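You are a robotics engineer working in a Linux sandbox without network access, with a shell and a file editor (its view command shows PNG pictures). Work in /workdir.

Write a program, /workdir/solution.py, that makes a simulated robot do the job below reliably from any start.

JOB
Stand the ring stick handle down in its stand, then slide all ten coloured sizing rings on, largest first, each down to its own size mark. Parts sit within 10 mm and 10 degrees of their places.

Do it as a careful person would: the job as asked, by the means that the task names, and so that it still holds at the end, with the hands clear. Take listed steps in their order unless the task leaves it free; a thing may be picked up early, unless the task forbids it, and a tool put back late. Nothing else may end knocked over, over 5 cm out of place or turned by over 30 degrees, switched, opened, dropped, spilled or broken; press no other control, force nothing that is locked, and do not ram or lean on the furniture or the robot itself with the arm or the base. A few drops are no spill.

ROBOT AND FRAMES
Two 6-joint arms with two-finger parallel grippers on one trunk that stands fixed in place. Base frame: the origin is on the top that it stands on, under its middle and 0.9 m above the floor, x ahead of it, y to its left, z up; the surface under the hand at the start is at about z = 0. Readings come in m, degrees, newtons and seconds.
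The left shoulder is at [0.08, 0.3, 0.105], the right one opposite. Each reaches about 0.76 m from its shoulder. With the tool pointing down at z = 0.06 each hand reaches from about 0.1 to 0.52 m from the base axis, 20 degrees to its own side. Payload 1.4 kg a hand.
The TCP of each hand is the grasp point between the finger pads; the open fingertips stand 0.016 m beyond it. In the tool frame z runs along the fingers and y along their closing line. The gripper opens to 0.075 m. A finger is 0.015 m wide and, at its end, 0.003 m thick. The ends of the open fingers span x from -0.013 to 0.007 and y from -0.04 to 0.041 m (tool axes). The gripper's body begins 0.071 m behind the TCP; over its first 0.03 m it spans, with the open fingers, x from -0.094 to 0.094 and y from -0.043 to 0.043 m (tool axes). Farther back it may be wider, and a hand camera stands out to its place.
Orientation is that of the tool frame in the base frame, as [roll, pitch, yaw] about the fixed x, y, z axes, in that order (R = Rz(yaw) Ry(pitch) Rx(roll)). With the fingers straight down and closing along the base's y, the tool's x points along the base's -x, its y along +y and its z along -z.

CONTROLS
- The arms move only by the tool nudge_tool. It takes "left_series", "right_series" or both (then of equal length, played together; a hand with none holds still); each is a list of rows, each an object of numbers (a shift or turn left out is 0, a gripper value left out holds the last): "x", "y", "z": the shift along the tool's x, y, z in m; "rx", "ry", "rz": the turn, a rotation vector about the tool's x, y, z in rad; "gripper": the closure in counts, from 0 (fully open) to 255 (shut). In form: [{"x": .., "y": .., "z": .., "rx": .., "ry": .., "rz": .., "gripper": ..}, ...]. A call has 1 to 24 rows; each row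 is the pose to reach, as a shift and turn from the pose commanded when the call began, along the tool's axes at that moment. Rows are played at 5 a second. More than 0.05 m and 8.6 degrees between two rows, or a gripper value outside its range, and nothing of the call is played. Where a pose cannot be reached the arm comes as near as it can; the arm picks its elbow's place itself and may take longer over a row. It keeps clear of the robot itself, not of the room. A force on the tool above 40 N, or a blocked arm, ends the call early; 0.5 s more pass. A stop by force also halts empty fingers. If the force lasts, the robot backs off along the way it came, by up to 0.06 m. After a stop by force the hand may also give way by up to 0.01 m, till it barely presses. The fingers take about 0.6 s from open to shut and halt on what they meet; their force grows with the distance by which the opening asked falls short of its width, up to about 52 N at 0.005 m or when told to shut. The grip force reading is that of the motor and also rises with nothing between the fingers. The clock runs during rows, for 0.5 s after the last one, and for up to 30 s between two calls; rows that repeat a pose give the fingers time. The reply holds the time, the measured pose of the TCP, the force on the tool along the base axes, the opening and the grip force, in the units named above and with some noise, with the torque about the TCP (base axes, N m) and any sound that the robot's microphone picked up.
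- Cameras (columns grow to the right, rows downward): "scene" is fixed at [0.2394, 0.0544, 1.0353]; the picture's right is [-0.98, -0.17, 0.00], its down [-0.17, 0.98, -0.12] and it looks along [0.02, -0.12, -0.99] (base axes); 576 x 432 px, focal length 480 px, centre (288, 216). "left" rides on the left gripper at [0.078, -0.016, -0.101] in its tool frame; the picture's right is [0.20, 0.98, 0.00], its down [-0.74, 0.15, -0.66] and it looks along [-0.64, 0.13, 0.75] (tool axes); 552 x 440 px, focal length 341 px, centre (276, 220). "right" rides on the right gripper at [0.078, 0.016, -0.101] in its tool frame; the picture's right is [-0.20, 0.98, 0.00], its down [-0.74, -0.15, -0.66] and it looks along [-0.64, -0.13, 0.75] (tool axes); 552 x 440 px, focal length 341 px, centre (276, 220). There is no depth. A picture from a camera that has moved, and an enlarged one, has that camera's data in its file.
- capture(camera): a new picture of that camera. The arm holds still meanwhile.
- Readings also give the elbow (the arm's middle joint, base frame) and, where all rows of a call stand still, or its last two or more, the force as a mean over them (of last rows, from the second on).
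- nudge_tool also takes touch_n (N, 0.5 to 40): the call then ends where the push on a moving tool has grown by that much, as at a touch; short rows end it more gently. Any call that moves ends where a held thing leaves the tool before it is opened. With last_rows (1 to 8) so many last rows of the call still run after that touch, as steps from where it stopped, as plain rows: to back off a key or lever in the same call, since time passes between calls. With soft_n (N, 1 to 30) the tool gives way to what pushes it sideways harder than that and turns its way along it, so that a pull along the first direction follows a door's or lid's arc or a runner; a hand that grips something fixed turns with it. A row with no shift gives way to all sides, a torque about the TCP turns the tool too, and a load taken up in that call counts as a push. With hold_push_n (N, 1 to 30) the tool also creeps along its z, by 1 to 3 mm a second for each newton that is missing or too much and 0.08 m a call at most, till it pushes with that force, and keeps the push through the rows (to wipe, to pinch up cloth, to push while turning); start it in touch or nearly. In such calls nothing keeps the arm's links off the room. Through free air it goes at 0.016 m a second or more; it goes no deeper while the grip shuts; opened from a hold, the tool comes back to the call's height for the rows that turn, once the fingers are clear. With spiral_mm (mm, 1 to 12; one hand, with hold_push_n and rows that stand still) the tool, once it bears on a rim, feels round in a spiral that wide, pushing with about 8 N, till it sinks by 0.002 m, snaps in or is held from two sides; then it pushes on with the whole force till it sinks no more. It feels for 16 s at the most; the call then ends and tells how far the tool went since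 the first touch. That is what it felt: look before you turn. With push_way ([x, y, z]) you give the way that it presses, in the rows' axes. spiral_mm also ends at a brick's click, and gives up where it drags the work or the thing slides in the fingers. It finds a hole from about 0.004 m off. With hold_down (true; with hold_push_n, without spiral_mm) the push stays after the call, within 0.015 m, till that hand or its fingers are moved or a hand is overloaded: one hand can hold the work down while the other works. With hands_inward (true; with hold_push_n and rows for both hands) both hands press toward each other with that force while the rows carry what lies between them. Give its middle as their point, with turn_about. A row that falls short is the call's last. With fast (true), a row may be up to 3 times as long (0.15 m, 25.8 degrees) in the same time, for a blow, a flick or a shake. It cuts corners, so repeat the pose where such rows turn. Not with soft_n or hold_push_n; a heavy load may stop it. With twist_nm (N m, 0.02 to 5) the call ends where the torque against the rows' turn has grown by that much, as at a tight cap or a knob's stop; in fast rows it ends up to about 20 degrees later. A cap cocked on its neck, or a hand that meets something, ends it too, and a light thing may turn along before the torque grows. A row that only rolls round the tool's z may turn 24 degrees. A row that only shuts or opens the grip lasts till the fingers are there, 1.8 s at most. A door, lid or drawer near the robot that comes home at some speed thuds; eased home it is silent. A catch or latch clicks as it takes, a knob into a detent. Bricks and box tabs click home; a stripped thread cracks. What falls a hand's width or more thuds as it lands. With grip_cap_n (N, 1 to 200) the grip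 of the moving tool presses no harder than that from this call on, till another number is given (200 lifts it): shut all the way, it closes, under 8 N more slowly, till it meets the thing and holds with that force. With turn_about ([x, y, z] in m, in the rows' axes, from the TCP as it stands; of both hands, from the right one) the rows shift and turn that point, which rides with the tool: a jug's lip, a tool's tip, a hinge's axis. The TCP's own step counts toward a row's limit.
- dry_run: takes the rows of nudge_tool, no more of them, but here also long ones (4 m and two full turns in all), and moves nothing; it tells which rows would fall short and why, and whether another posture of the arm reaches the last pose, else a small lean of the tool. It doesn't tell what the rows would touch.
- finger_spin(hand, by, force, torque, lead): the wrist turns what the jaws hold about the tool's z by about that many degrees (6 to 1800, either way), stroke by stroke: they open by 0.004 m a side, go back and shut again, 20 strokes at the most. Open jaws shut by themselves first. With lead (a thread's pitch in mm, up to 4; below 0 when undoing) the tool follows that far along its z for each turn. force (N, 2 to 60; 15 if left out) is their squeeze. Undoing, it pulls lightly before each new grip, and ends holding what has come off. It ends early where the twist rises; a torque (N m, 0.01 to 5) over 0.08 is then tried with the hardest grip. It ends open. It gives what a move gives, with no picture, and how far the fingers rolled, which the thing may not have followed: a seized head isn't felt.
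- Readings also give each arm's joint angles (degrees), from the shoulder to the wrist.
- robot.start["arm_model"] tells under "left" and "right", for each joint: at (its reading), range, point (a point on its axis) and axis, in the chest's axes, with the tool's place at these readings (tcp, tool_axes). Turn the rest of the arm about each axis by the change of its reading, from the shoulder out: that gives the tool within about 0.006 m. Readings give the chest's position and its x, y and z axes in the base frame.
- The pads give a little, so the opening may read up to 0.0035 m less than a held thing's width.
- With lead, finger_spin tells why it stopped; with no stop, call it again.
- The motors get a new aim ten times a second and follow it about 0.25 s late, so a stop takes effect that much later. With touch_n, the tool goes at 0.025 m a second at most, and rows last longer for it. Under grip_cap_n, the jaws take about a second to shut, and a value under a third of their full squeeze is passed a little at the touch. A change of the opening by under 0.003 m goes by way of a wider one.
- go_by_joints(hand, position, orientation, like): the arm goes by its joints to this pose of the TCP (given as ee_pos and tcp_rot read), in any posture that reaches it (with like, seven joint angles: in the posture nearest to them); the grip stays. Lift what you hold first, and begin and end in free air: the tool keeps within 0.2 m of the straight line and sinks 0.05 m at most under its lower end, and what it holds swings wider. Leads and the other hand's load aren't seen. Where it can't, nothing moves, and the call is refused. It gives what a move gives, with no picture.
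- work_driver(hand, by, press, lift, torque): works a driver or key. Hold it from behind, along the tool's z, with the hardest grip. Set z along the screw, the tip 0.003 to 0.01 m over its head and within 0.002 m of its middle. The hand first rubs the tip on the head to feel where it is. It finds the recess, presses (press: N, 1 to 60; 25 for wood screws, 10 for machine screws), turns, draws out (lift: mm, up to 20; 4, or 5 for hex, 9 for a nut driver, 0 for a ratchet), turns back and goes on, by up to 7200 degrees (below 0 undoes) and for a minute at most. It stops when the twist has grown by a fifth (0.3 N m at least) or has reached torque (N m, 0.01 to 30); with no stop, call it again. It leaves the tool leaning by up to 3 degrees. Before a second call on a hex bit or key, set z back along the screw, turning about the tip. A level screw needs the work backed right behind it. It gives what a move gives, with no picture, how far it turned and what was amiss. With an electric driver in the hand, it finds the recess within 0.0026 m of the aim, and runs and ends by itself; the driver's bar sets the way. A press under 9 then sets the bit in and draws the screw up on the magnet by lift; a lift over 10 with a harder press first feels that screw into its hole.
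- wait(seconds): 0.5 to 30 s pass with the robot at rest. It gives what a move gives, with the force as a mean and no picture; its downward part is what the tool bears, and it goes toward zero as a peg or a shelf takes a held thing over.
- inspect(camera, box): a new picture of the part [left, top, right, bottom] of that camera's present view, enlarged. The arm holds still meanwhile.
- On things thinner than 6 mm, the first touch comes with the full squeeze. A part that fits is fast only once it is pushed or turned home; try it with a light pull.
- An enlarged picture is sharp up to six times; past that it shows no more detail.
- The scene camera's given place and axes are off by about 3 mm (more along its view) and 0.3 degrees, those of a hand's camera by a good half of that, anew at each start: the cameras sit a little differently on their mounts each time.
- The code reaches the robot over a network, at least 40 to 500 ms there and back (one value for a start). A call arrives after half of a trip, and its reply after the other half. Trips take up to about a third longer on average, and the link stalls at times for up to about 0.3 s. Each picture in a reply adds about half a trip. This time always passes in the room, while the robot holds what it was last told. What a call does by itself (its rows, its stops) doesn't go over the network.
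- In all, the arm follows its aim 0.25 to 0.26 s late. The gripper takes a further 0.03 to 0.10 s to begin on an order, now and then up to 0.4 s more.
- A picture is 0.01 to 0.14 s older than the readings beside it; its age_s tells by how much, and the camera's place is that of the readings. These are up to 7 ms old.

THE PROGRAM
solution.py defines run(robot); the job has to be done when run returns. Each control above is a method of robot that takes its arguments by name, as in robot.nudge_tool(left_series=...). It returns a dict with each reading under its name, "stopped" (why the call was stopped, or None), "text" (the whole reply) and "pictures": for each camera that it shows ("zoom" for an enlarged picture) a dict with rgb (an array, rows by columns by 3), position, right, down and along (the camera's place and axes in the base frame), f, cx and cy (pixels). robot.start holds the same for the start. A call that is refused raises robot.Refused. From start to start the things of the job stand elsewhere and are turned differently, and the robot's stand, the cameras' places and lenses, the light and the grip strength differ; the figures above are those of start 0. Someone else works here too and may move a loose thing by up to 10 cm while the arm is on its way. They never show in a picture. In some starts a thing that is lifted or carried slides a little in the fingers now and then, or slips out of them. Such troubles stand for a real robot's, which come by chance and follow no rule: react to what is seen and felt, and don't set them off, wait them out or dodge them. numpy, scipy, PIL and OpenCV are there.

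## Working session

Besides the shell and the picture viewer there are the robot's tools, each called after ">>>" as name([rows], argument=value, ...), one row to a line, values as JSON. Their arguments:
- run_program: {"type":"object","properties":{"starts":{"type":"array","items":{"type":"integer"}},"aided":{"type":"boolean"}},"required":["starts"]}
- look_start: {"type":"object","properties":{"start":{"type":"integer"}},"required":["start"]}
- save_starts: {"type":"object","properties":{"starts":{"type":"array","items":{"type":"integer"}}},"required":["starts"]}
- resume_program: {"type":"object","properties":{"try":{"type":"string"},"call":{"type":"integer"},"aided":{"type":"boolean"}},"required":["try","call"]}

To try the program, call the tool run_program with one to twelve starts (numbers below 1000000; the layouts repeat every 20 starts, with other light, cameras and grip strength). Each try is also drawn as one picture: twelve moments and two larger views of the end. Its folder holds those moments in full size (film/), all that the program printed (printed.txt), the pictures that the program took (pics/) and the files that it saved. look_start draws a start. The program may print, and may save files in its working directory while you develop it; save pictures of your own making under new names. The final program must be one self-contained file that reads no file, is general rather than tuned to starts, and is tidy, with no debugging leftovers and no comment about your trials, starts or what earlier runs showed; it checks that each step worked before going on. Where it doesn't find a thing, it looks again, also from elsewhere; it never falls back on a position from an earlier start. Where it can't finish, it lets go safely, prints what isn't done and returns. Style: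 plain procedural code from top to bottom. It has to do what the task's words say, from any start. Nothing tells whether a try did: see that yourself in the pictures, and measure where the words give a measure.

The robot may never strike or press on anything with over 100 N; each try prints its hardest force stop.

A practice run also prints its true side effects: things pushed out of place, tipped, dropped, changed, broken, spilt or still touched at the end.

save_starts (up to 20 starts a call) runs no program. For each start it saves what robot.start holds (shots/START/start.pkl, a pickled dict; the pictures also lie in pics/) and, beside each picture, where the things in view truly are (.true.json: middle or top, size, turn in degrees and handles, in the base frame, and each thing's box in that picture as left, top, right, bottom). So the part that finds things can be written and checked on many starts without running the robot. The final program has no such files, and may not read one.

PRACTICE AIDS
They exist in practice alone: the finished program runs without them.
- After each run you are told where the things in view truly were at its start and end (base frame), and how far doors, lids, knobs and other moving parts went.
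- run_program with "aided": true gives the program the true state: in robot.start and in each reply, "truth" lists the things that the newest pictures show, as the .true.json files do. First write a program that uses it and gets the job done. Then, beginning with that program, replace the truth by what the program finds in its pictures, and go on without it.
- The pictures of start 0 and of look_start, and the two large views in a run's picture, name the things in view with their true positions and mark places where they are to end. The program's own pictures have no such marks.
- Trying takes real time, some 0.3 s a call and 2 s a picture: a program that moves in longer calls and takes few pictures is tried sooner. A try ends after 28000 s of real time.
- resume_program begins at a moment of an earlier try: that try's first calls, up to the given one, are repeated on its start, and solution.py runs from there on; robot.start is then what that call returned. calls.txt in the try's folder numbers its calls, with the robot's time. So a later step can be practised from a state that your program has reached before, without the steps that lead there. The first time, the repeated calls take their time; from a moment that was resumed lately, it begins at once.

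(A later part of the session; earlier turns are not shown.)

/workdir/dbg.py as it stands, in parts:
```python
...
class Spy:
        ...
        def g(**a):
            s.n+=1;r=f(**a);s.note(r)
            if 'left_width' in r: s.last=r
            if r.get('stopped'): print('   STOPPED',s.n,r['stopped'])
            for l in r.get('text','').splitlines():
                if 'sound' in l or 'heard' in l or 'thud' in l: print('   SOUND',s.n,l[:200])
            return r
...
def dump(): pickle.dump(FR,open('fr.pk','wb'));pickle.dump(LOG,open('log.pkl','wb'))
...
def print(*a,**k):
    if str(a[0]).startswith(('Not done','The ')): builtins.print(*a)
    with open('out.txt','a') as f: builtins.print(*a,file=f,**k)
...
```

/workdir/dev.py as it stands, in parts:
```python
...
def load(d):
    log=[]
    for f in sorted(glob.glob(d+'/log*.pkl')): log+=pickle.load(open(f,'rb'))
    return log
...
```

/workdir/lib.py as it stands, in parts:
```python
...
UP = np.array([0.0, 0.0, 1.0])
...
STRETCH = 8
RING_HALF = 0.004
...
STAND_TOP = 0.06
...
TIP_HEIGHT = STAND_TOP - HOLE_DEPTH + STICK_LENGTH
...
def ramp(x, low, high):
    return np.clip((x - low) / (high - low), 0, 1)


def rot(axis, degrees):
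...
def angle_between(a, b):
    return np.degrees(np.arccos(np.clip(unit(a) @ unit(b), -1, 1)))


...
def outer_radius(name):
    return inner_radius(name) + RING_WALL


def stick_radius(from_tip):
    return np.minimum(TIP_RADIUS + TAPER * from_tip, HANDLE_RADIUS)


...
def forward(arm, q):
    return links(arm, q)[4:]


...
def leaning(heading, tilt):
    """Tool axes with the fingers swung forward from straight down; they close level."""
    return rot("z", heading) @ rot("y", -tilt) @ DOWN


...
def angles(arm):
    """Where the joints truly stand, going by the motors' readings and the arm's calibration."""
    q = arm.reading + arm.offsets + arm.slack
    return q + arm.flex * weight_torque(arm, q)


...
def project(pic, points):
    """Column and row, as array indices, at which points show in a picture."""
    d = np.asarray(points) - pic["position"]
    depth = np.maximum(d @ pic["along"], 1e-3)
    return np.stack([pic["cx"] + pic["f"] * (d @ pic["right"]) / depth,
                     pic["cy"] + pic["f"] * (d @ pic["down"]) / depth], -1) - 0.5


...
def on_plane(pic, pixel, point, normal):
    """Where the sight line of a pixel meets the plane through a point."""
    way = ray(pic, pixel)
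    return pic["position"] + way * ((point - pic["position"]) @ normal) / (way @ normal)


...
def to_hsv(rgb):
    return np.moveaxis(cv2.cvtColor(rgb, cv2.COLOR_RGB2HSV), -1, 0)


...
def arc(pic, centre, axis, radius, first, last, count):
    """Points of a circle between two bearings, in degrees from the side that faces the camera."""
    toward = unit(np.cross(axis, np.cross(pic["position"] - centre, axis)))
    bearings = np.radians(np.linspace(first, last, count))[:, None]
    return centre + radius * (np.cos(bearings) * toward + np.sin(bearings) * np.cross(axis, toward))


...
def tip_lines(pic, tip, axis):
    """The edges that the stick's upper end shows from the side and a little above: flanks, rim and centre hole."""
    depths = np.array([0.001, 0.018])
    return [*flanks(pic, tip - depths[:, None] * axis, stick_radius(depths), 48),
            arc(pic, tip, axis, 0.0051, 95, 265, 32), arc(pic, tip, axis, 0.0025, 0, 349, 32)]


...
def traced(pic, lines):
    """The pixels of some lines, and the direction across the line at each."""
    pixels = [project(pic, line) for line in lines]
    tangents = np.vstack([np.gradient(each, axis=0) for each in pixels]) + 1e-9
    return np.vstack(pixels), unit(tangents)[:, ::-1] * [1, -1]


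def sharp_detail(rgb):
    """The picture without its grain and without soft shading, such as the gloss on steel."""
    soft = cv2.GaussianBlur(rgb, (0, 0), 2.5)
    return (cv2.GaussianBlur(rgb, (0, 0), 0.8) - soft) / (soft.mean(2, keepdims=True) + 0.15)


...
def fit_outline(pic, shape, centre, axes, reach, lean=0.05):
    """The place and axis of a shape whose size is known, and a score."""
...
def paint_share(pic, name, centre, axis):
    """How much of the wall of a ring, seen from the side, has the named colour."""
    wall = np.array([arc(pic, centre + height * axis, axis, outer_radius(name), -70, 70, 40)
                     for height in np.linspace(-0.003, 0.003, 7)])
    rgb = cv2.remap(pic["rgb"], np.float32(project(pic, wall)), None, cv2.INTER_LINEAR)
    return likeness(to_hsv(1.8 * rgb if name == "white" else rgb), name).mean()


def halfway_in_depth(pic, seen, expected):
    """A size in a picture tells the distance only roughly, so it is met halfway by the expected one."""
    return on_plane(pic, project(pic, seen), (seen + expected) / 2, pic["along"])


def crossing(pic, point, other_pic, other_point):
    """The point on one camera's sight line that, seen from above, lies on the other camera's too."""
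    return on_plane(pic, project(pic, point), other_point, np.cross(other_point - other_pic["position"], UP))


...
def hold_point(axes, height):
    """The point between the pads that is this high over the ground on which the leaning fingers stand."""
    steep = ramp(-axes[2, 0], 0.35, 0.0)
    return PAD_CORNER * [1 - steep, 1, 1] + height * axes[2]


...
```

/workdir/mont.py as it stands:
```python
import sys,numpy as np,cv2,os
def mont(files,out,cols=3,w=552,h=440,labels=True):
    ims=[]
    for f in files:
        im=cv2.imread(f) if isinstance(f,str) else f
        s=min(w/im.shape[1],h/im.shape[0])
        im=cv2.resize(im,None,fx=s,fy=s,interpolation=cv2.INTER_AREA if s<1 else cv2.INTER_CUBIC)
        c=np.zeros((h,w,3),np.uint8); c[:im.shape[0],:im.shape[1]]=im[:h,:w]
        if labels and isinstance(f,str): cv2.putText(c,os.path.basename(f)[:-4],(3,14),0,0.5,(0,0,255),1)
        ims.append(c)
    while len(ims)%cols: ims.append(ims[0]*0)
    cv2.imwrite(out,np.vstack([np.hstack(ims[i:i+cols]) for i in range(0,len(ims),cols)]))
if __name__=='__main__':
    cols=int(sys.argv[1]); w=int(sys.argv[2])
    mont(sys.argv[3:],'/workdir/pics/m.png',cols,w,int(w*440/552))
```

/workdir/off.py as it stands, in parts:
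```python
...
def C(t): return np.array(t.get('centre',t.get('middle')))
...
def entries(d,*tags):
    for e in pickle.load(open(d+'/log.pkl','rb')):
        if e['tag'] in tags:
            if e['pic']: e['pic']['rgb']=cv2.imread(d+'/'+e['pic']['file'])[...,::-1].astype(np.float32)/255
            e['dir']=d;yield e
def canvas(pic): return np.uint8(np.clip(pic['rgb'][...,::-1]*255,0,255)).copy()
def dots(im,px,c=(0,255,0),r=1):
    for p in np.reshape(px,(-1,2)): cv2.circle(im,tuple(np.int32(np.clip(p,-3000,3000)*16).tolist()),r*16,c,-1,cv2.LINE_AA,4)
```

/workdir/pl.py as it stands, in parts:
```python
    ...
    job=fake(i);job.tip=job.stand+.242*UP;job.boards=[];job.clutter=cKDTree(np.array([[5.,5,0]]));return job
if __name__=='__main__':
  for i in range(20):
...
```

View /workdir/pics/m.png

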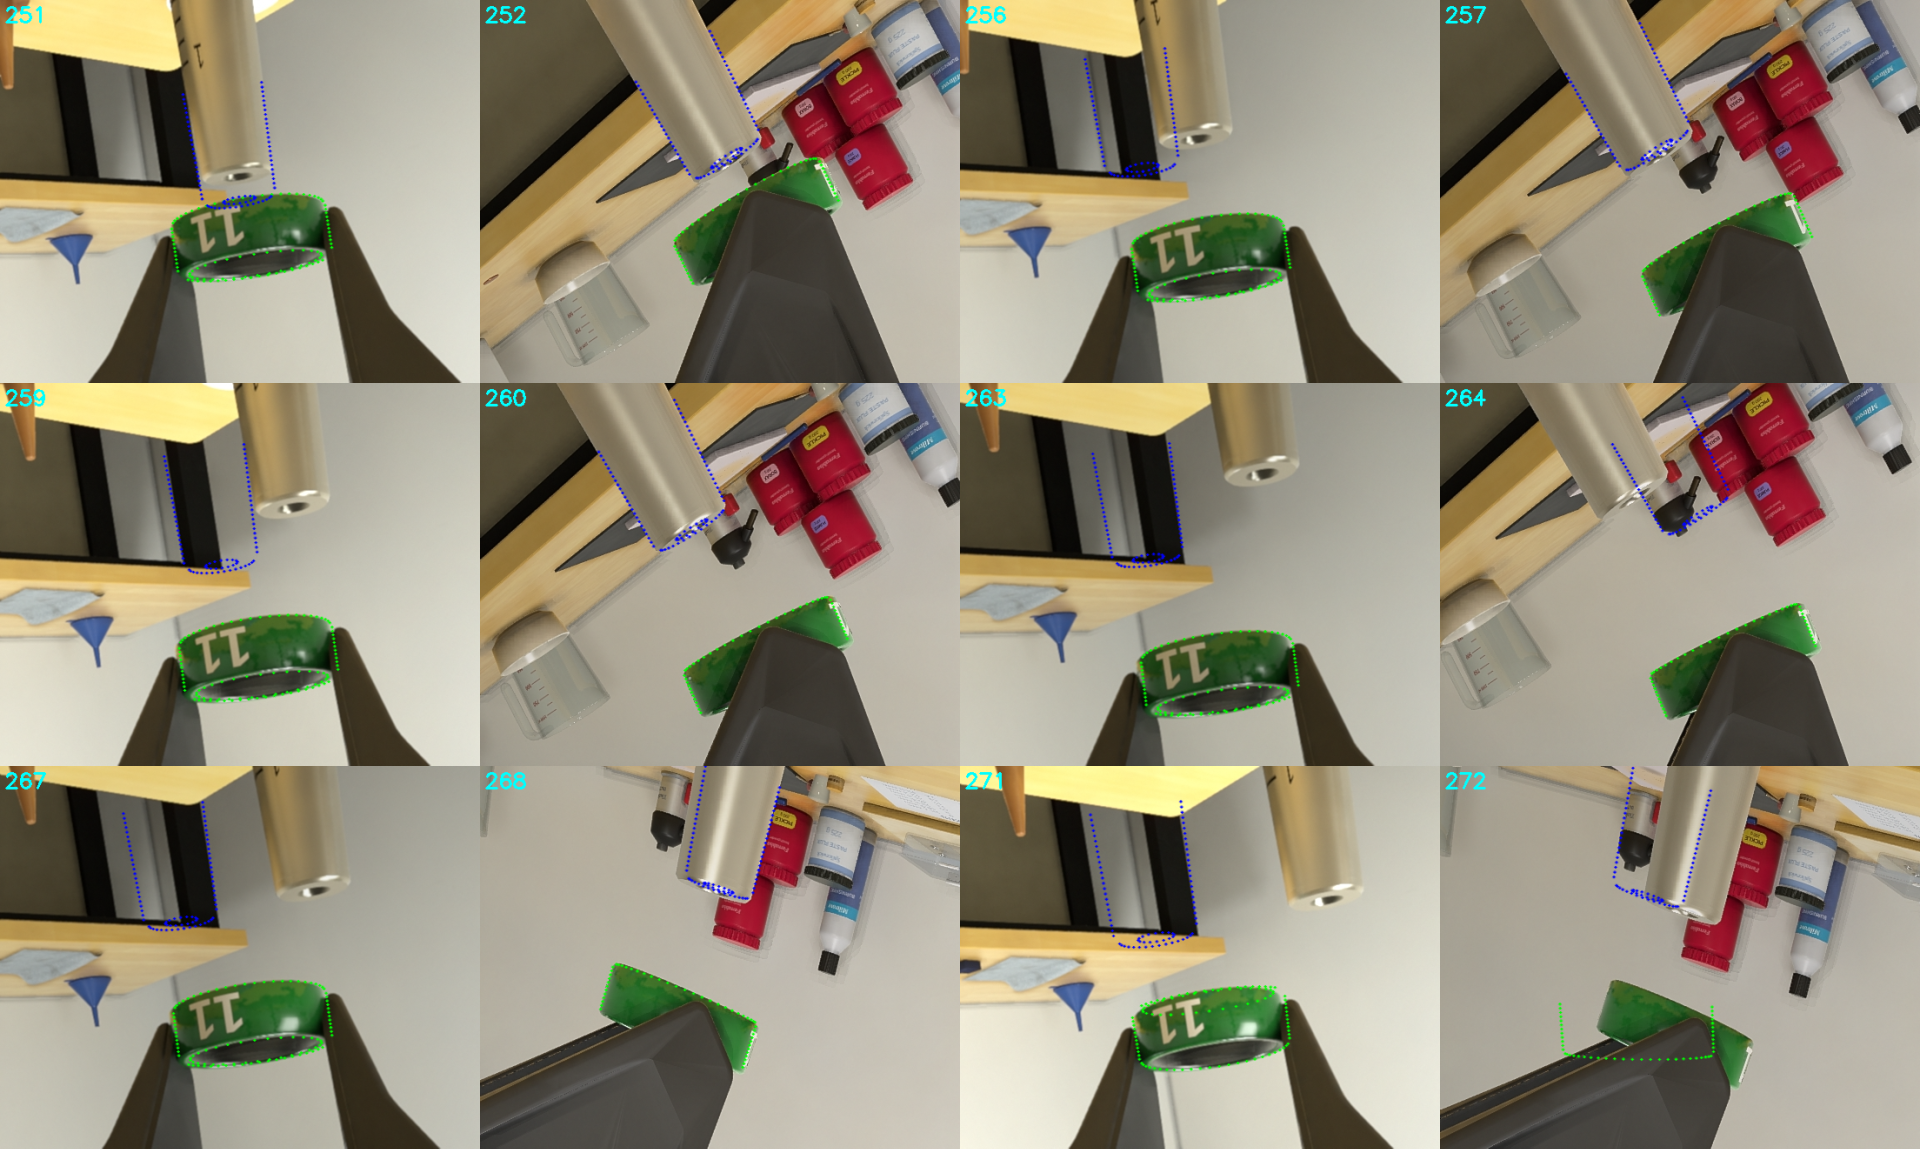

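```bash
cd /workdir && cat > solution.py <<'E'
def run(robot):
    print(robot.start['text'][:900])
    print(robot.start['stopped'])
    for i in range(2):
        r=robot.wait(seconds=1);print(r['left_width'],r['left_grip_force'])
        r=robot.capture(camera='right');print([(t['name'],t['centre']) for t in r['truth'] if 'white' in t['name']])
    r=robot.nudge_tool(left_series=[{'gripper':255}]*4,grip_cap_n=15);print(r['left_width'],r['left_grip_force'])
E
```

```text
(no output)
```

>>> resume_program(try="020_start54", call=407, aided=true)

```text
start 54: the program ran to its end; ended at 878 s after 5 calls; force stops 0; side effects: none; picture: runs/021_start54/film.png
truly, at the start (base frame, m): ring stick stand middle [0.474, 0.045, 0.03], turned -95.0 degrees; ring stick middle [0.487, -0.036, 0.01], turned 90.0 degrees; black sizing ring middle [0.234, -0.015, 0.004], turned 137.0 degrees; blue sizing ring middle [0.445, 0.187, 0.004], turned 50.0 degrees; purple sizing ring middle [0.36, 0.166, 0.004], turned 97.0 degrees; green sizing ring middle [0.266, -0.114, 0.009], turned 136.0 degrees; teal sizing ring middle [0.346, 0.038, 0.004], turned 59.0 degrees; white sizing ring middle [0.297, 0.013, 0.004], turned -62.0 degrees; orange sizing ring middle [0.444, -0.11, 0.004], turned 170.0 degrees; yellow sizing ring middle [0.398, -0.174, 0.004], turned 147.0 degrees; red sizing ring middle [0.351, -0.088, 0.004], turned 114.0 degrees; pink sizing ring middle [0.232, -0.254, 0.01], turned -32.0 degrees; brass wire spool middle [0.502, 0.37, 0.011], turned -90.0 degrees; wire nippers handle middle [0.555, 0.276, 0.007], turned to 20.0 degrees (shut 20.0, open 0.0); ring size board middle [0.24, -0.216, 0.003], turned -81.0 degrees; wire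 nippers middle [0.575, 0.245, 0.007], turned -142.0 degrees
truly, at the end (base frame, m): ring stick stand middle [0.474, 0.044, 0.03], turned -96.0 degrees; ring stick middle [0.474, 0.044, 0.157], turned -74.0 degrees; black sizing ring middle [0.474, 0.044, 0.18], turned 158.0 degrees; blue sizing ring middle [0.474, 0.044, 0.125], turned 38.0 degrees; purple sizing ring middle [0.36, 0.166, 0.004], turned 97.0 degrees; green sizing ring middle [0.474, 0.044, 0.153], turned 38.0 degrees; white sizing ring middle [0.474, 0.044, 0.205], turned 98.0 degrees; orange sizing ring middle [0.474, 0.044, 0.138], turned -172.0 degrees; yellow sizing ring middle [0.398, -0.174, 0.004], turned 147.0 degrees; red sizing ring middle [0.474, 0.044, 0.193], turned 128.0 degrees; pink sizing ring middle [0.474, 0.044, 0.165], turned 8.0 degrees; stone bead middle [0.507, 0.128, 0.003], turned -94.0 degrees; ring size board middle [0.24, -0.216, 0.003], turned -81.0 degrees; ring size board middle [0.226, 0.165, 0.003], turned -90.0 degrees; threaded bead middle [0.597, -0.094, 0.003], turned -8.0 degrees; brass wire middle [0.575, -0.18, 0.001]
truly, parts that move: wire nippers handle turns from 20 (shut) to 0 (open) degrees: 20 at the start, 20 to 20 on the way, 20 at the end; chain-nose pliers handle turns from 34 (shut) to 0 (open) degrees: 34 at the start, 34 to 34 on the way, 34 at the end
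clock: 871.6
left_ee_pos: [0.3527, -0.0355, 0.1957]
left_tcp_rot: [-168.4, 39.3, 140.6]
left_force: [0.7, -1.2, -3.0]
left_torque: [0.16, 0.04, -0.01]
left_width: 0.0102
left_grip_force: 0.0
left_joint angles: [45.5, 12.3, 0.0, 81.6, 46.0, 82.3, 4.8]
left_elbow: [0.1126, 0.245, 0.3632]
right_ee_pos: [0.3748, -0.081, 0.3733]
right_tcp_rot: [163.6, 57.9, -151.1]
right_force: [0.1, -0.5, 0.0]
right_torque: [0.02, -0.01, -0.01]
right_width: 0.0422
right_grip_force: 0.0
right_joint angles: [27.3, -0.6, 0.0, 63.2, 59.7, 72.2, -0.9]
right_elbow: [0.0749, -0.2938, 0.37]
left joints allow a turn about the tool's z of: [120.0, -110.0]
chest position: [-0.0, -0.0001, 0.1049]
chest axes: [[1.0, 0.0, 0.0], [0.0, 1.0, 0.0], [0.0, 0.0, 1.0]]
stopped in row 11 (left hand): the held thing left the tool; the commanded pose is now the measured one
stopped in row 11 (left hand): the held thing left the tool; the commanded pose is now the measured one
0.0004 25.6
[('white sizing ring', [0.474, 0.044, 0.205])]
0.0004 25.8
[('white sizing ring', [0.474, 0.044, 0.205])]
0.0004 26.3
```

```bash
cd /workdir && cat lib.py dbg.py > solution.py; for d in runs/0[012]*; do n=$(ls $d | grep -c '_own.png'); m=$(ls $d | grep -c '_side.png'); [ $n -gt 0 ] && echo $d $n $m $(ls $d | grep -c '_hover.png') $(ls $d | grep -c '_seat.png') $(ls $d | grep -c '_handle.png'); done; cat h2.py; df -h . | tail -1
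```

```text
runs/018_start26 23 23 10 10 6
runs/018_start3 29 29 10 10 18
runs/019_start22 37 37 11 11 9
runs/019_start3 22 22 10 15 4
runs/019_start34 14 14 18 9 4
runs/019_start7 35 35 11 13 47
runs/020_start42 41 40 12 10 4
runs/020_start54 13 13 8 6 2
from off import *
import lib,sys,builtins
lib.print=lambda *a,**k:None
ims=[];errs=[]
for d in sys.argv[1:]:
  E=list(entries(d,'own','side'))
  for e,o in zip(E,E[1:]):
    if e['tag']!='own' or o['tag']!='side': continue
    own,side=e['pic'],o['pic'];g=copy(e['grip']);g.arm=[a for a in e['arms'] if a.hand==e['hand']][0]
    ax=leaning(0,g.tilt);g.hold=hold_point(ax,RING_HALF);g.axis=ax[2]
    tip0=e['stand']+(TIP_HEIGHT-STAND_TOP)*UP
    ring=sight_held_ring(own,g)
    if ring is None: print(d,e['n'],'no ring');continue
    tip,_,ts=fit_outline(own,tip_lines,tip0,[UP],.009,.01)
    ra,_,rs=fit_outline(side,lambda *p:ring_lines(*p,g.name)[:3],ring[0],ring[1:],.008,.01)
    ta,_,ss=fit_outline(side,tip_lines,tip+ra-ring[0],[UP],(.007,.003),.01)
    dd=crossing(own,ring[0],side,ra)-crossing(own,tip,side,ta);d2=crossing(side,ra,own,ring[0])-crossing(side,ta,own,tip)
    T=o['truth'];R=T[e['name']+' sizing ring'];tr=C(R)-C(T['ring stick'])-.145*UP
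    er=np.array([*(dd-tr),d2[2]-tr[2]])*1e3;errs.append([*er,ts,rs,ss])
    if abs(er).max()>1.6 or abs(angle_between(ring[1],UP)-R['tilt'])>3:
        print(d,e['n'],e['name'],er.round(1),np.round([ts,rs,ss],2),angle_between(ring[1],UP).round(),R['tilt'])
        for p,r,t,n in((own,ring[0],tip,5),(side,ra,ta,3)):
            im=canvas(p);dots(im,project(p,np.vstack(ring_lines(p,r,ring[1],g.name)[:n]))[::2]);dots(im,project(p,np.vstack(tip_lines(p,t,UP)))[::2],(255,0,0));cv2.putText(im,str(e['n']),(5,25),0,.8,(255,255,0),2);ims.append(im)
errs=np.array(errs);print(len(errs),'mean',errs.mean(0),'sd',errs.std(0),'min',errs.min(0))
if ims: mont.mont(ims[:12],'pics/m.png',4,480,383)
/dev/vda        252G  4.2G   77G   6% /
```

```bash
cd /workdir && cat > lab.py <<'E'
# label own/side pictures with the help of the truth
from off import *
import lib,sys,os
lib.print=lambda *a,**k:None
for d in sys.argv[1:]:
  out=[]
  E=list(entries(d,'own','side'))
  for e,o in zip(E,E[1:]):
    if e['tag']!='own' or o['tag']!='side' or not o['truth']: continue
    own,side=e['pic'],o['pic'];g=copy(e['grip']);g.arm=[a for a in e['arms'] if a.hand==e['hand']][0];n=g.name
    ax=leaning(0,g.tilt);g.hold=hold_point(ax,RING_HALF);g.axis=ax[2]
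    tcp,axes=forward(g.arm,angles(g.arm));exp=tcp+axes@g.hold
    c=[]
    for ps in (range(-9,10,3),range(-30,-11,3),range(12,31,3)):
        ce,a,s=fit_outline(own,partial(ring_lines,name=n),exp,[axes@rot('y',p)@g.axis for p in ps],(.0025,.005),.02);c.append((s+.6*paint_share(own,n,ce,a)+.08*(len(c)==0),ce,a))
    _,ring,axis=max(c,key=itemgetter(0));ring=halfway_in_depth(own,ring,exp)
    T=o['truth'];R=T[n+' sizing ring'];tr=C(R)-C(T['ring stick'])-.145*UP
    tip,_,ts=fit_outline(own,tip_lines,ring-tr,[UP],.0015,.01)
    c=[]
    for dx,dy in product((-.006,0,.006),(-.006,0,.006)):
        ce,a,s=fit_outline(side,partial(gripped_ring_lines,name=n),ring+dx*side['right']+dy*side['down'],[axis],.0035,.01);c.append((s+.6*paint_share(side,n,ce,a),ce,s))
    _,ra,rs=max(c,key=itemgetter(0));ra=on_plane(side,project(side,ra),ring,side['along'])
    ta,_,ss=fit_outline(side,tip_lines,ra-tr,[UP],.0015,.01)
    er=(crossing(own,ring,side,ra)-crossing(own,tip,side,ta)-tr)*1e3
    ok=abs(er).max()<1.7 and abs(angle_between(axis,UP)-R['tilt'])<4
    if not ok: print(d,e['n'],n,er.round(1),np.round([ts,rs,ss],2),angle_between(axis,UP).round(),R['tilt'])
    out.append(dict(d=d,n=e['n'],name=n,own=dict(own,rgb=None),side=dict(side,rgb=None),ring=ring,axis=axis,tip=tip,ra=ra,ta=ta,tr=tr,tilt=R['tilt'],ok=ok,grip=g,tip0=e['stand']+(TIP_HEIGHT-STAND_TOP)*UP))
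  pickle.dump(out,open(d+'/lab.pk','wb'))
E
cp lib.py lib020.py; sed -i 's/^from off import \*/from off import *\nfrom lib020 import */' lab.py; export OMP_NUM_THREADS=1; (python3 lab.py runs/018_* runs/019_start22 runs/019_start3 > l1.txt 2>&1 & python3 lab.py runs/019_start34 runs/019_start7 runs/020_* > l2.txt 2>&1; wait); cat l1.txt l2.txt
```

```text
runs/018_start26 405 white [-1.7 -0.1 -3. ] [0.71 0.28 0.18] 38.0 12
runs/018_start26 410 white [ 0.2 -0.8 -2.9] [0.79 0.2  0.13] 44.0 12
runs/018_start3 375 black [-0.5  0.3 -2.3] [0.53 0.88 0.64] 1.0 1
runs/019_start22 347 black [0.  0.2 0.6] [0.81 0.44 0.52] 7.0 1
runs/019_start22 591 teal [-0.  -0.3  0.1] [0.84 0.68 0.7 ] 7.0 3
runs/019_start3 172 blue [ 0.  -0.2 -2. ] [0.68 0.9  0.75] 1.0 1
runs/019_start34 308 pink [ 0.4  0.6 -1.9] [0.68 0.84 0.73] 5.0 6
runs/019_start7 709 purple [-0.1 -0.6 -1.8] [0.76 0.61 0.79] 7.0 8
runs/020_start42 328 green [-0.  -0.3  1.8] [0.58 0.83 0.61] 4.0 5
runs/020_start54 300 pink [-0.2  0.5  0.5] [0.71 0.65 0.66] 1.0 7
runs/020_start54 308 pink [-1.   1.1  0.8] [0.82 0.63 0.61] 0.0 8
runs/020_start54 405 white [-0.2  1.8 -0.5] [0.63 0.35 0.55] 5.0 5
```

```bash
cd /workdir && cat >> off.py <<'E'
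def labelled(pat='runs/*'):
    for f in sorted(glob.glob(pat+'/lab.pk')):
        for e in pickle.load(open(f,'rb')):
            for k in('own','side'): e[k]['rgb']=cv2.imread(e['d']+'/'+e[k]['file'])[...,::-1].astype(np.float32)/255
            yield SimpleNamespace(**e)
E
cat > h6.py <<'E'
from off import *
S=[];ims=[];W=[];K=[]
for i,e in enumerate(labelled()):
    if not e.ok: continue
    for p,t,r in((e.own,e.tip,e.ring),(e.side,e.ta,e.ra)):
        wall=np.array([arc(p,t-d*UP,UP,stick_radius(d),-62,62,20) for d in np.linspace(.002,.014,8)])
        px=np.float32(project(p,wall));h,s,v=to_hsv(cv2.remap(p['rgb'],px,None,1))
        det=sharp_detail(p['rgb']);g=np.hypot(np.linalg.norm(cv2.Sobel(det,-1,1,0),axis=2),np.linalg.norm(cv2.Sobel(det,-1,0,1),axis=2))/4
        gg=cv2.remap(g,px,None,1)
        S.append([*np.percentile(h,[5,95]),*np.percentile(s,[5,95]),*np.percentile(v,[5,95]),*np.percentile(gg,[50,95]),p['f']/((t-p['position'])@p['along'])])
        if i%18==0: ims+=[canvas(p),np.dstack([np.uint8(np.clip(g*2500,0,255))]*3)]
        if p is e.own and e.name in('white','black'):
            wall=np.array([arc(p,r+d*e.axis,e.axis,outer_radius(e.name),-62,62,20) for d in np.linspace(-.003,.003,8)])
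            px=np.float32(project(p,wall));h,s,v=to_hsv(cv2.remap(p['rgb'],px,None,1));gg=cv2.remap(g,px,None,1)
            (W if e.name=='white' else K).append([*np.percentile(h,[10,90]),*np.percentile(s,[10,90]),*np.percentile(v,[10,90]),*np.percentile(gg,[50,80])])
for X in S,W,K: print(np.percentile(X,[0,2,10,50,90,98,100],axis=0))
mont.mont(ims[:24],'pics/m.png',6,320,255)
E
OMP_NUM_THREADS=1 python3 h6.py
```

```text
[[   0.      37.154    0.       0.184    0.       0.41     0.003    0.012 5388.761]
 [  33.491   37.514    0.001    0.215    0.203    0.452    0.006    0.017 6416.281]
 [  34.696   38.16     0.107    0.276    0.322    0.495    0.007    0.022 7134.682]
 [  37.714   43.338    0.189    0.4      0.425    0.624    0.008    0.033 7384.19 ]
 [  39.926   48.123    0.26     0.532    0.504    0.781    0.01     0.05  7972.252]
 [  44.027   76.255    0.303    0.556    0.573    0.997    0.011    0.068 8038.491]
 [  48.338  233.42     0.333    0.569    0.618    1.       0.014    0.216 8234.044]]
[[ 32.919  36.94    0.031   0.139   0.212   0.577   0.008   0.023]
 [ 32.959  36.953   0.031   0.144   0.225   0.59    0.008   0.023]
 [ 33.186  37.352   0.032   0.158   0.309   0.631   0.009   0.025]
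 [ 39.306  50.246   0.074   0.255   0.426   0.834   0.01    0.028]
 [ 41.203  51.332   0.125   0.376   0.545   0.943   0.012   0.032]
 [ 49.929 123.87    0.127   0.384   0.578   0.957   0.013   0.036]
 [ 53.65  154.868   0.127   0.385   0.587   0.958   0.013   0.037]]
[[ 20.193  38.268   0.012   0.385   0.069   0.16    0.034   0.071]
 [ 20.468  38.754   0.013   0.39    0.069   0.16    0.035   0.074]
 [ 22.178  45.018   0.023   0.401   0.07    0.207   0.038   0.084]
 [ 27.88  209.421   0.03    0.511   0.082   0.276   0.044   0.106]
 [ 35.818 222.573   0.088   0.551   0.136   0.41    0.052   0.145]
 [ 42.237 225.059   0.139   0.604   0.148   0.455   0.056   0.157]
 [ 42.383 225.525   0.139   0.61    0.153   0.47    0.057   0.16 ]]
```

View /workdir/pics/m.png

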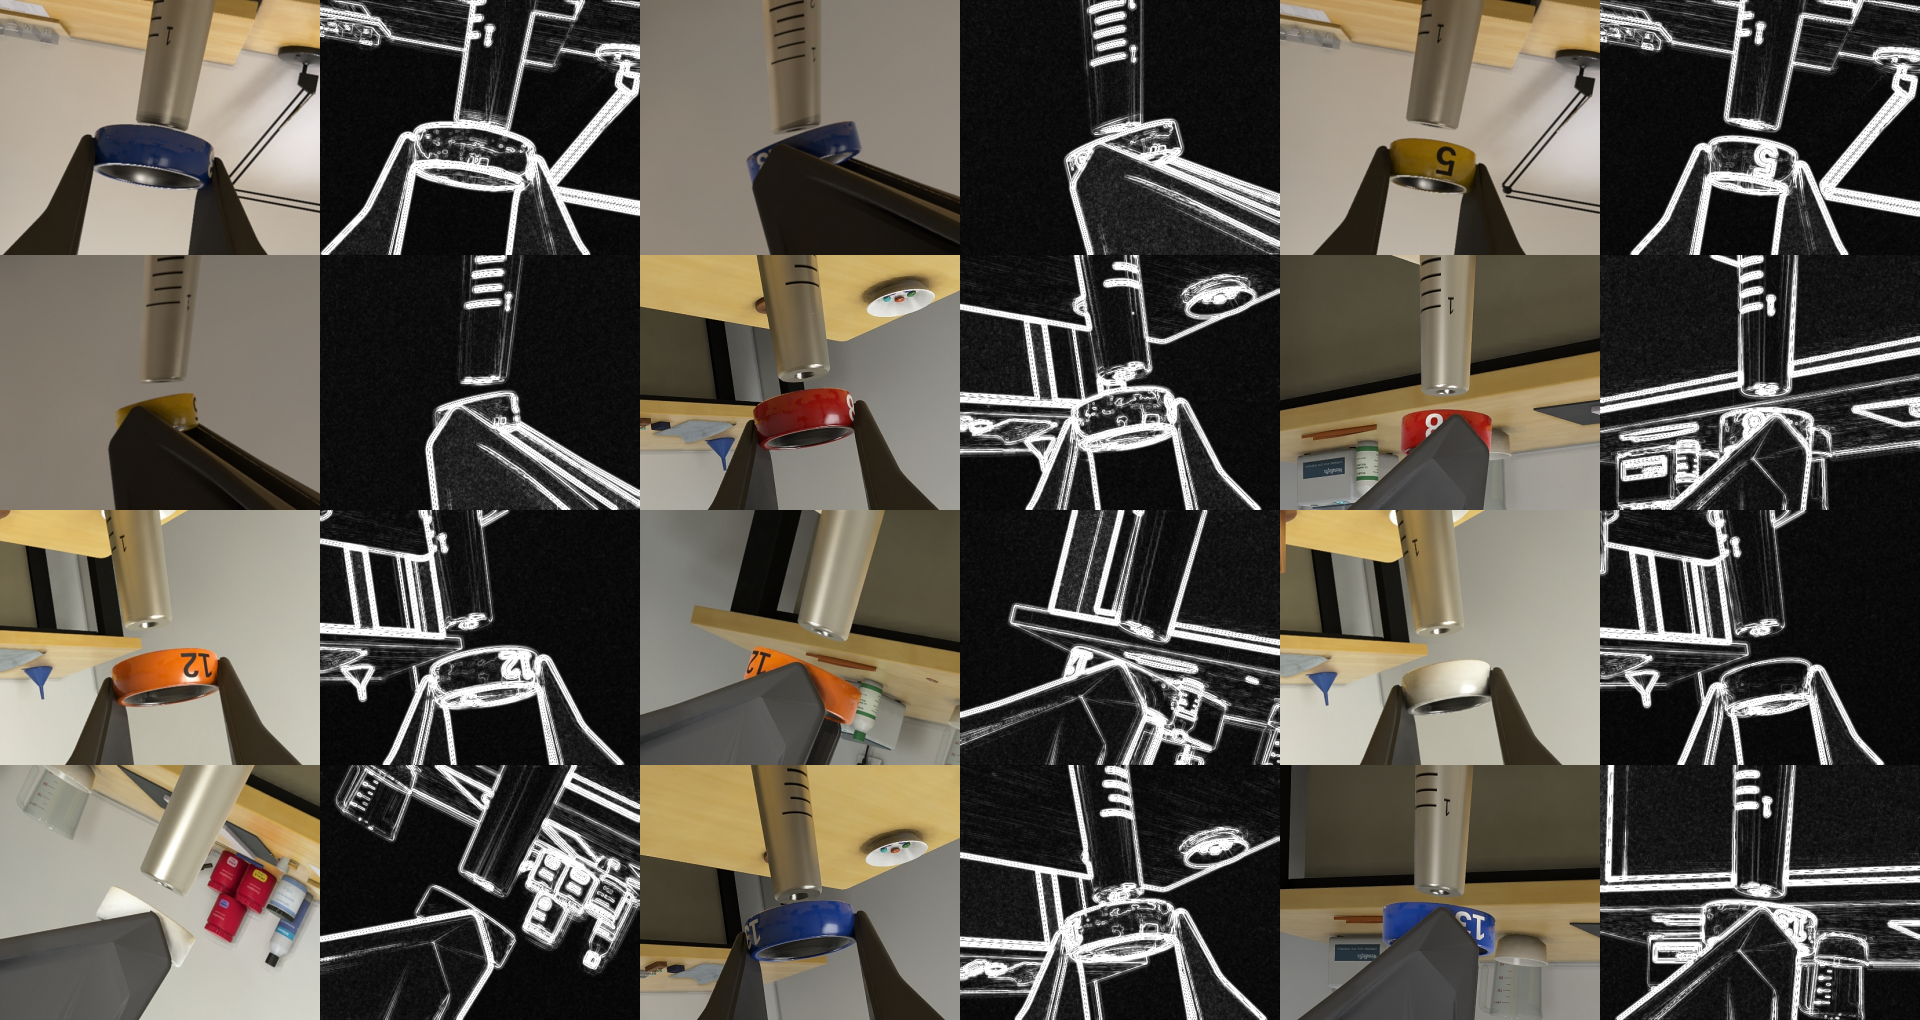

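```bash
cd /workdir && cat > h7.py <<'E'
from off import *
def edge_map(pic,shape,centre,axis,reach):
    scale = pic["f"] / ((centre - pic["position"]) @ pic["along"]);shrink = min(4000 / scale, 1)
    rgb=cv2.resize(pic["rgb"], None, fx=shrink, fy=shrink, interpolation=cv2.INTER_AREA);detail = sharp_detail(rgb)
    half = np.int32(np.ones(2) * reach * scale * shrink) + 4
    window = partial(cv2.getRectSubPix, detail, (2 * half + 1).tolist())
    L=shape(pic, centre, axis);pixels, normals = traced(pic, L)
    crowd = np.exp(-np.minimum(np.square((pixels[:, None] - pixels) / (0.0005 * scale)).sum(2), 30)).sum(1)
    lengths = (1 / crowd).reshape(-1, STRETCH).sum(1)
    steps = np.array([window(tuple(pixel + normal)) - window(tuple(pixel - normal)) for pixel, normal in zip((pixels + 0.5) * shrink - 0.5, normals)])
    contrasts = np.linalg.norm(steps.reshape(-1, STRETCH, *steps.shape[1:]).mean(1), axis=-1)
    crests = np.array([contrast / (cv2.dilate(contrast, np.ones((7, 7))) + 0.02) for contrast in contrasts])
    def share(im,pts):
        im=cv2.resize(np.float32(im), None, fx=shrink, fy=shrink, interpolation=cv2.INTER_AREA)
        return np.mean([cv2.getRectSubPix(im,(2*half+1).tolist(),tuple(p)) for p in (project(pic,pts.reshape(-1,3))+.5)*shrink-.5],0)
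    return crests,lengths,share
def grad(p):
    det=sharp_detail(p['rgb']);return np.hypot(np.linalg.norm(cv2.Sobel(det,-1,1,0),axis=2),np.linalg.norm(cv2.Sobel(det,-1,0,1),axis=2))/4
if __name__=='__main__':
  out=[]
  for i,e in enumerate(labelled()):
    if e.name=='white' and e.tilt>10: continue
    for k,p,t in(('own',e.own,e.tip),('side',e.side,e.ta)):
        c,l,share=edge_map(p,tip_lines,t,UP,.012)
        wall=np.array([arc(p,t-d*UP,UP,stick_radius(d),-50,50,12) for d in np.linspace(.002,.013,12)])
        g=grad(p);h,s,v=to_hsv(p['rgb'])
        F=dict(e=np.average(c,0,l),flank=np.average(c[:12],0,l[:12]),f1=c[:6].mean(0),f2=c[6:12].mean(0),top=np.average(c[12:],0,l[12:]),
          g1=share(ramp(g,.03,.08),wall),g2=share(ramp(cv2.dilate(g,np.ones((7,7))),.04,.1),wall),g3=share(ramp(g,.02,.05),wall),
          col=share(1-ramp(v,.12,.25)*ramp(s,.7,.55)*np.maximum(ramp(abs(h-42),25,12),ramp(s,.2,.1)),wall))
        out.append((e.d,e.n,k,{a:np.float16(b[3:-3,3:-3]) for a,b in F.items()}))
  pickle.dump(out,open('tipmaps.pk','wb'))
E
OMP_NUM_THREADS=1 python3 h7.py; cat > h8.py <<'E'
import pickle,numpy as np
np.set_printoptions(precision=2,suppress=True,linewidth=200)
D=pickle.load(open('tipmaps.pk','rb'))
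def ev(expr):
    M=[];T=[];Fs=[]
    for d,n,k,F in D:
        s=eval(expr,{'np':np},{a:np.float32(b) for a,b in F.items()});h=len(s)//2;r=np.hypot(*np.mgrid[-h:h+1,-h:h+1])/4
        T.append(s[r<1].max());Fs.append(s[r>1.6].max())
    T,Fs=np.array(T),np.array(Fs);M=T-Fs
    print('%-50s'%expr,'margin',np.percentile(M,[0,.5,1,2,5,10,50]),'true',np.percentile(T,[0,1,5,50]),'false',np.percentile(Fs,[50,95,99,100]),[(D[i][0][-2:],D[i][1],D[i][2][0]) for i in np.argsort(M)[:4]])
import sys
for x in sys.argv[1:]: ev(x)
E
python3 h8.py e e-g1 e-2*g1 e-g2 e-2*g2 e-g3 e-2*g3 e-col e-2*g1-col e-g2-col "(f1*f2*top)**(1/3)" "(f1*f2*top)**(1/3)-2*g1-col" "(flank*top)**.5-2*g1-col" "(flank+top)/2-2*g1-col"
```

```text
e                                                  margin [-0.36 -0.14 -0.09 -0.04 -0.01  0.01  0.08] true [0.3  0.48 0.55 0.69] false [0.62 0.71 0.74 0.77] [('42', 382, 's'), ('42', 212, 's'), ('54', 405, 's'), ('54', 399, 'o')]
e-g1                                               margin [-0.46 -0.29 -0.1  -0.04 -0.01  0.02  0.09] true [0.2  0.46 0.53 0.68] false [0.6  0.69 0.72 0.75] [('42', 382, 's'), ('54', 405, 's'), ('42', 212, 's'), ('22', 433, 'o')]
e-2*g1                                             margin [-0.61 -0.35 -0.13 -0.07 -0.01  0.01  0.09] true [0.04 0.39 0.51 0.68] false [0.59 0.69 0.71 0.74] [('54', 405, 's'), ('42', 382, 's'), ('42', 212, 's'), ('22', 433, 'o')]
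e-g2                                               margin [-0.56 -0.38 -0.15 -0.08 -0.02  0.01  0.09] true [0.09 0.41 0.49 0.67] false [0.58 0.69 0.7  0.72] [('42', 382, 's'), ('54', 405, 's'), ('42', 212, 's'), ('26', 181, 'o')]
e-2*g2                                             margin [-0.9  -0.51 -0.23 -0.17 -0.08 -0.    0.09] true [-0.26  0.22  0.42  0.66] false [0.56 0.68 0.69 0.7 ] [('54', 405, 's'), ('42', 382, 's'), ('42', 212, 's'), ('26', 181, 'o')]
e-g3                                               margin [-0.49 -0.31 -0.12 -0.05 -0.01  0.02  0.09] true [0.16 0.42 0.5  0.66] false [0.58 0.67 0.7  0.71] [('42', 382, 's'), ('54', 405, 's'), ('42', 212, 's'), ('22', 433, 'o')]
e-2*g3                                             margin [-0.67 -0.39 -0.18 -0.11 -0.02  0.    0.08] true [-0.05  0.29  0.4   0.64] false [0.55 0.66 0.68 0.69] [('54', 405, 's'), ('42', 382, 's'), ('42', 212, 's'), ('26', 181, 'o')]
e-col                                              margin [-0.38 -0.23 -0.09 -0.04 -0.01  0.01  0.08] true [0.28 0.46 0.55 0.69] false [0.61 0.71 0.74 0.77] [('42', 382, 's'), ('42', 212, 's'), ('54', 405, 's'), ('26', 181, 'o')]
e-2*g1-col                                         margin [-0.72 -0.35 -0.14 -0.07 -0.01  0.01  0.09] true [-0.08  0.39  0.51  0.68] false [0.58 0.69 0.71 0.74] [('54', 405, 's'), ('42', 382, 's'), ('42', 212, 's'), ('26', 181, 'o')]
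e-g2-col                                           margin [-0.62 -0.38 -0.15 -0.08 -0.02  0.01  0.09] true [0.03 0.41 0.48 0.67] false [0.58 0.68 0.7  0.72] [('54', 405, 's'), ('42', 382, 's'), ('42', 212, 's'), ('26', 181, 'o')]
(f1*f2*top)**(1/3)                                 margin [-0.4  -0.14 -0.11 -0.04 -0.01  0.02  0.09] true [0.22 0.47 0.53 0.68] false [0.59 0.69 0.72 0.74] [('42', 382, 's'), ('42', 212, 's'), ('54', 405, 's'), ('22', 433, 'o')]
(f1*f2*top)**(1/3)-2*g1-col                        margin [-0.72 -0.42 -0.19 -0.08  0.    0.02  0.11] true [-0.09  0.35  0.48  0.67] false [0.56 0.67 0.7  0.71] [('54', 405, 's'), ('42', 382, 's'), ('42', 212, 's'), ('26', 181, 'o')]
(flank*top)**.5-2*g1-col                           margin [-0.71 -0.4  -0.22 -0.11 -0.02  0.01  0.13] true [-0.12  0.32  0.47  0.63] false [0.52 0.62 0.65 0.72] [('54', 405, 's'), ('42', 382, 's'), ('42', 212, 's'), ('26', 181, 'o')]
(flank+top)/2-2*g1-col                             margin [-0.71 -0.33 -0.18 -0.12 -0.02  0.01  0.11] true [-0.11  0.36  0.47  0.64] false [0.53 0.64 0.67 0.72] [('54', 405, 's'), ('42', 382, 's'), ('42', 212, 's'), ('26', 181, 'o')]
```

```bash
cd /workdir && cat > h9.py <<'E'
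from off import *
import sys
D=pickle.load(open('tipmaps.pk','rb'));R={}
for d,n,k,F in D:
    s=eval(sys.argv[1],{'np':np},{a:np.float32(b) for a,b in F.items()});h=len(s)//2;G=np.mgrid[-h:h+1,-h:h+1];r=np.hypot(*G)/4
    i=np.argmax(np.where(r>1.6,s,-9));R[d,n,k]=(s[r<1].max()-s.flat[i],G[:,i//len(s),i%len(s)][::-1]/4000,s[r<1].max())
W=sorted(R,key=lambda k:R[k][0])[:24];ims={}
for e in labelled():
    for k,p,t in(('own',e.own,e.tip),('side',e.side,e.ta)):
        if (e.d,e.n,k) in W:
            m,o,tt=R[e.d,e.n,k];im=canvas(p);dots(im,project(p,np.vstack(tip_lines(p,t,UP)))[::6]);dots(im,project(p,np.vstack(tip_lines(p,t+o[0]*p['right']+o[1]*p['down'],UP)))[::6],(0,0,255))
            im=cv2.getRectSubPix(im,(200,200),tuple(project(p,t-.002*UP)));cv2.putText(im,'%s %d %.2f %.2f'%(e.d[-2:],e.n,tt,m),(2,12),0,.45,(255,255,0),1);ims[e.d,e.n,k]=im
mont.mont([ims[w] for w in W],'pics/m.png',6,320,320)
E
python3 h9.py "(flank+top)/2-g1-col"
```

```text
(no output)
```

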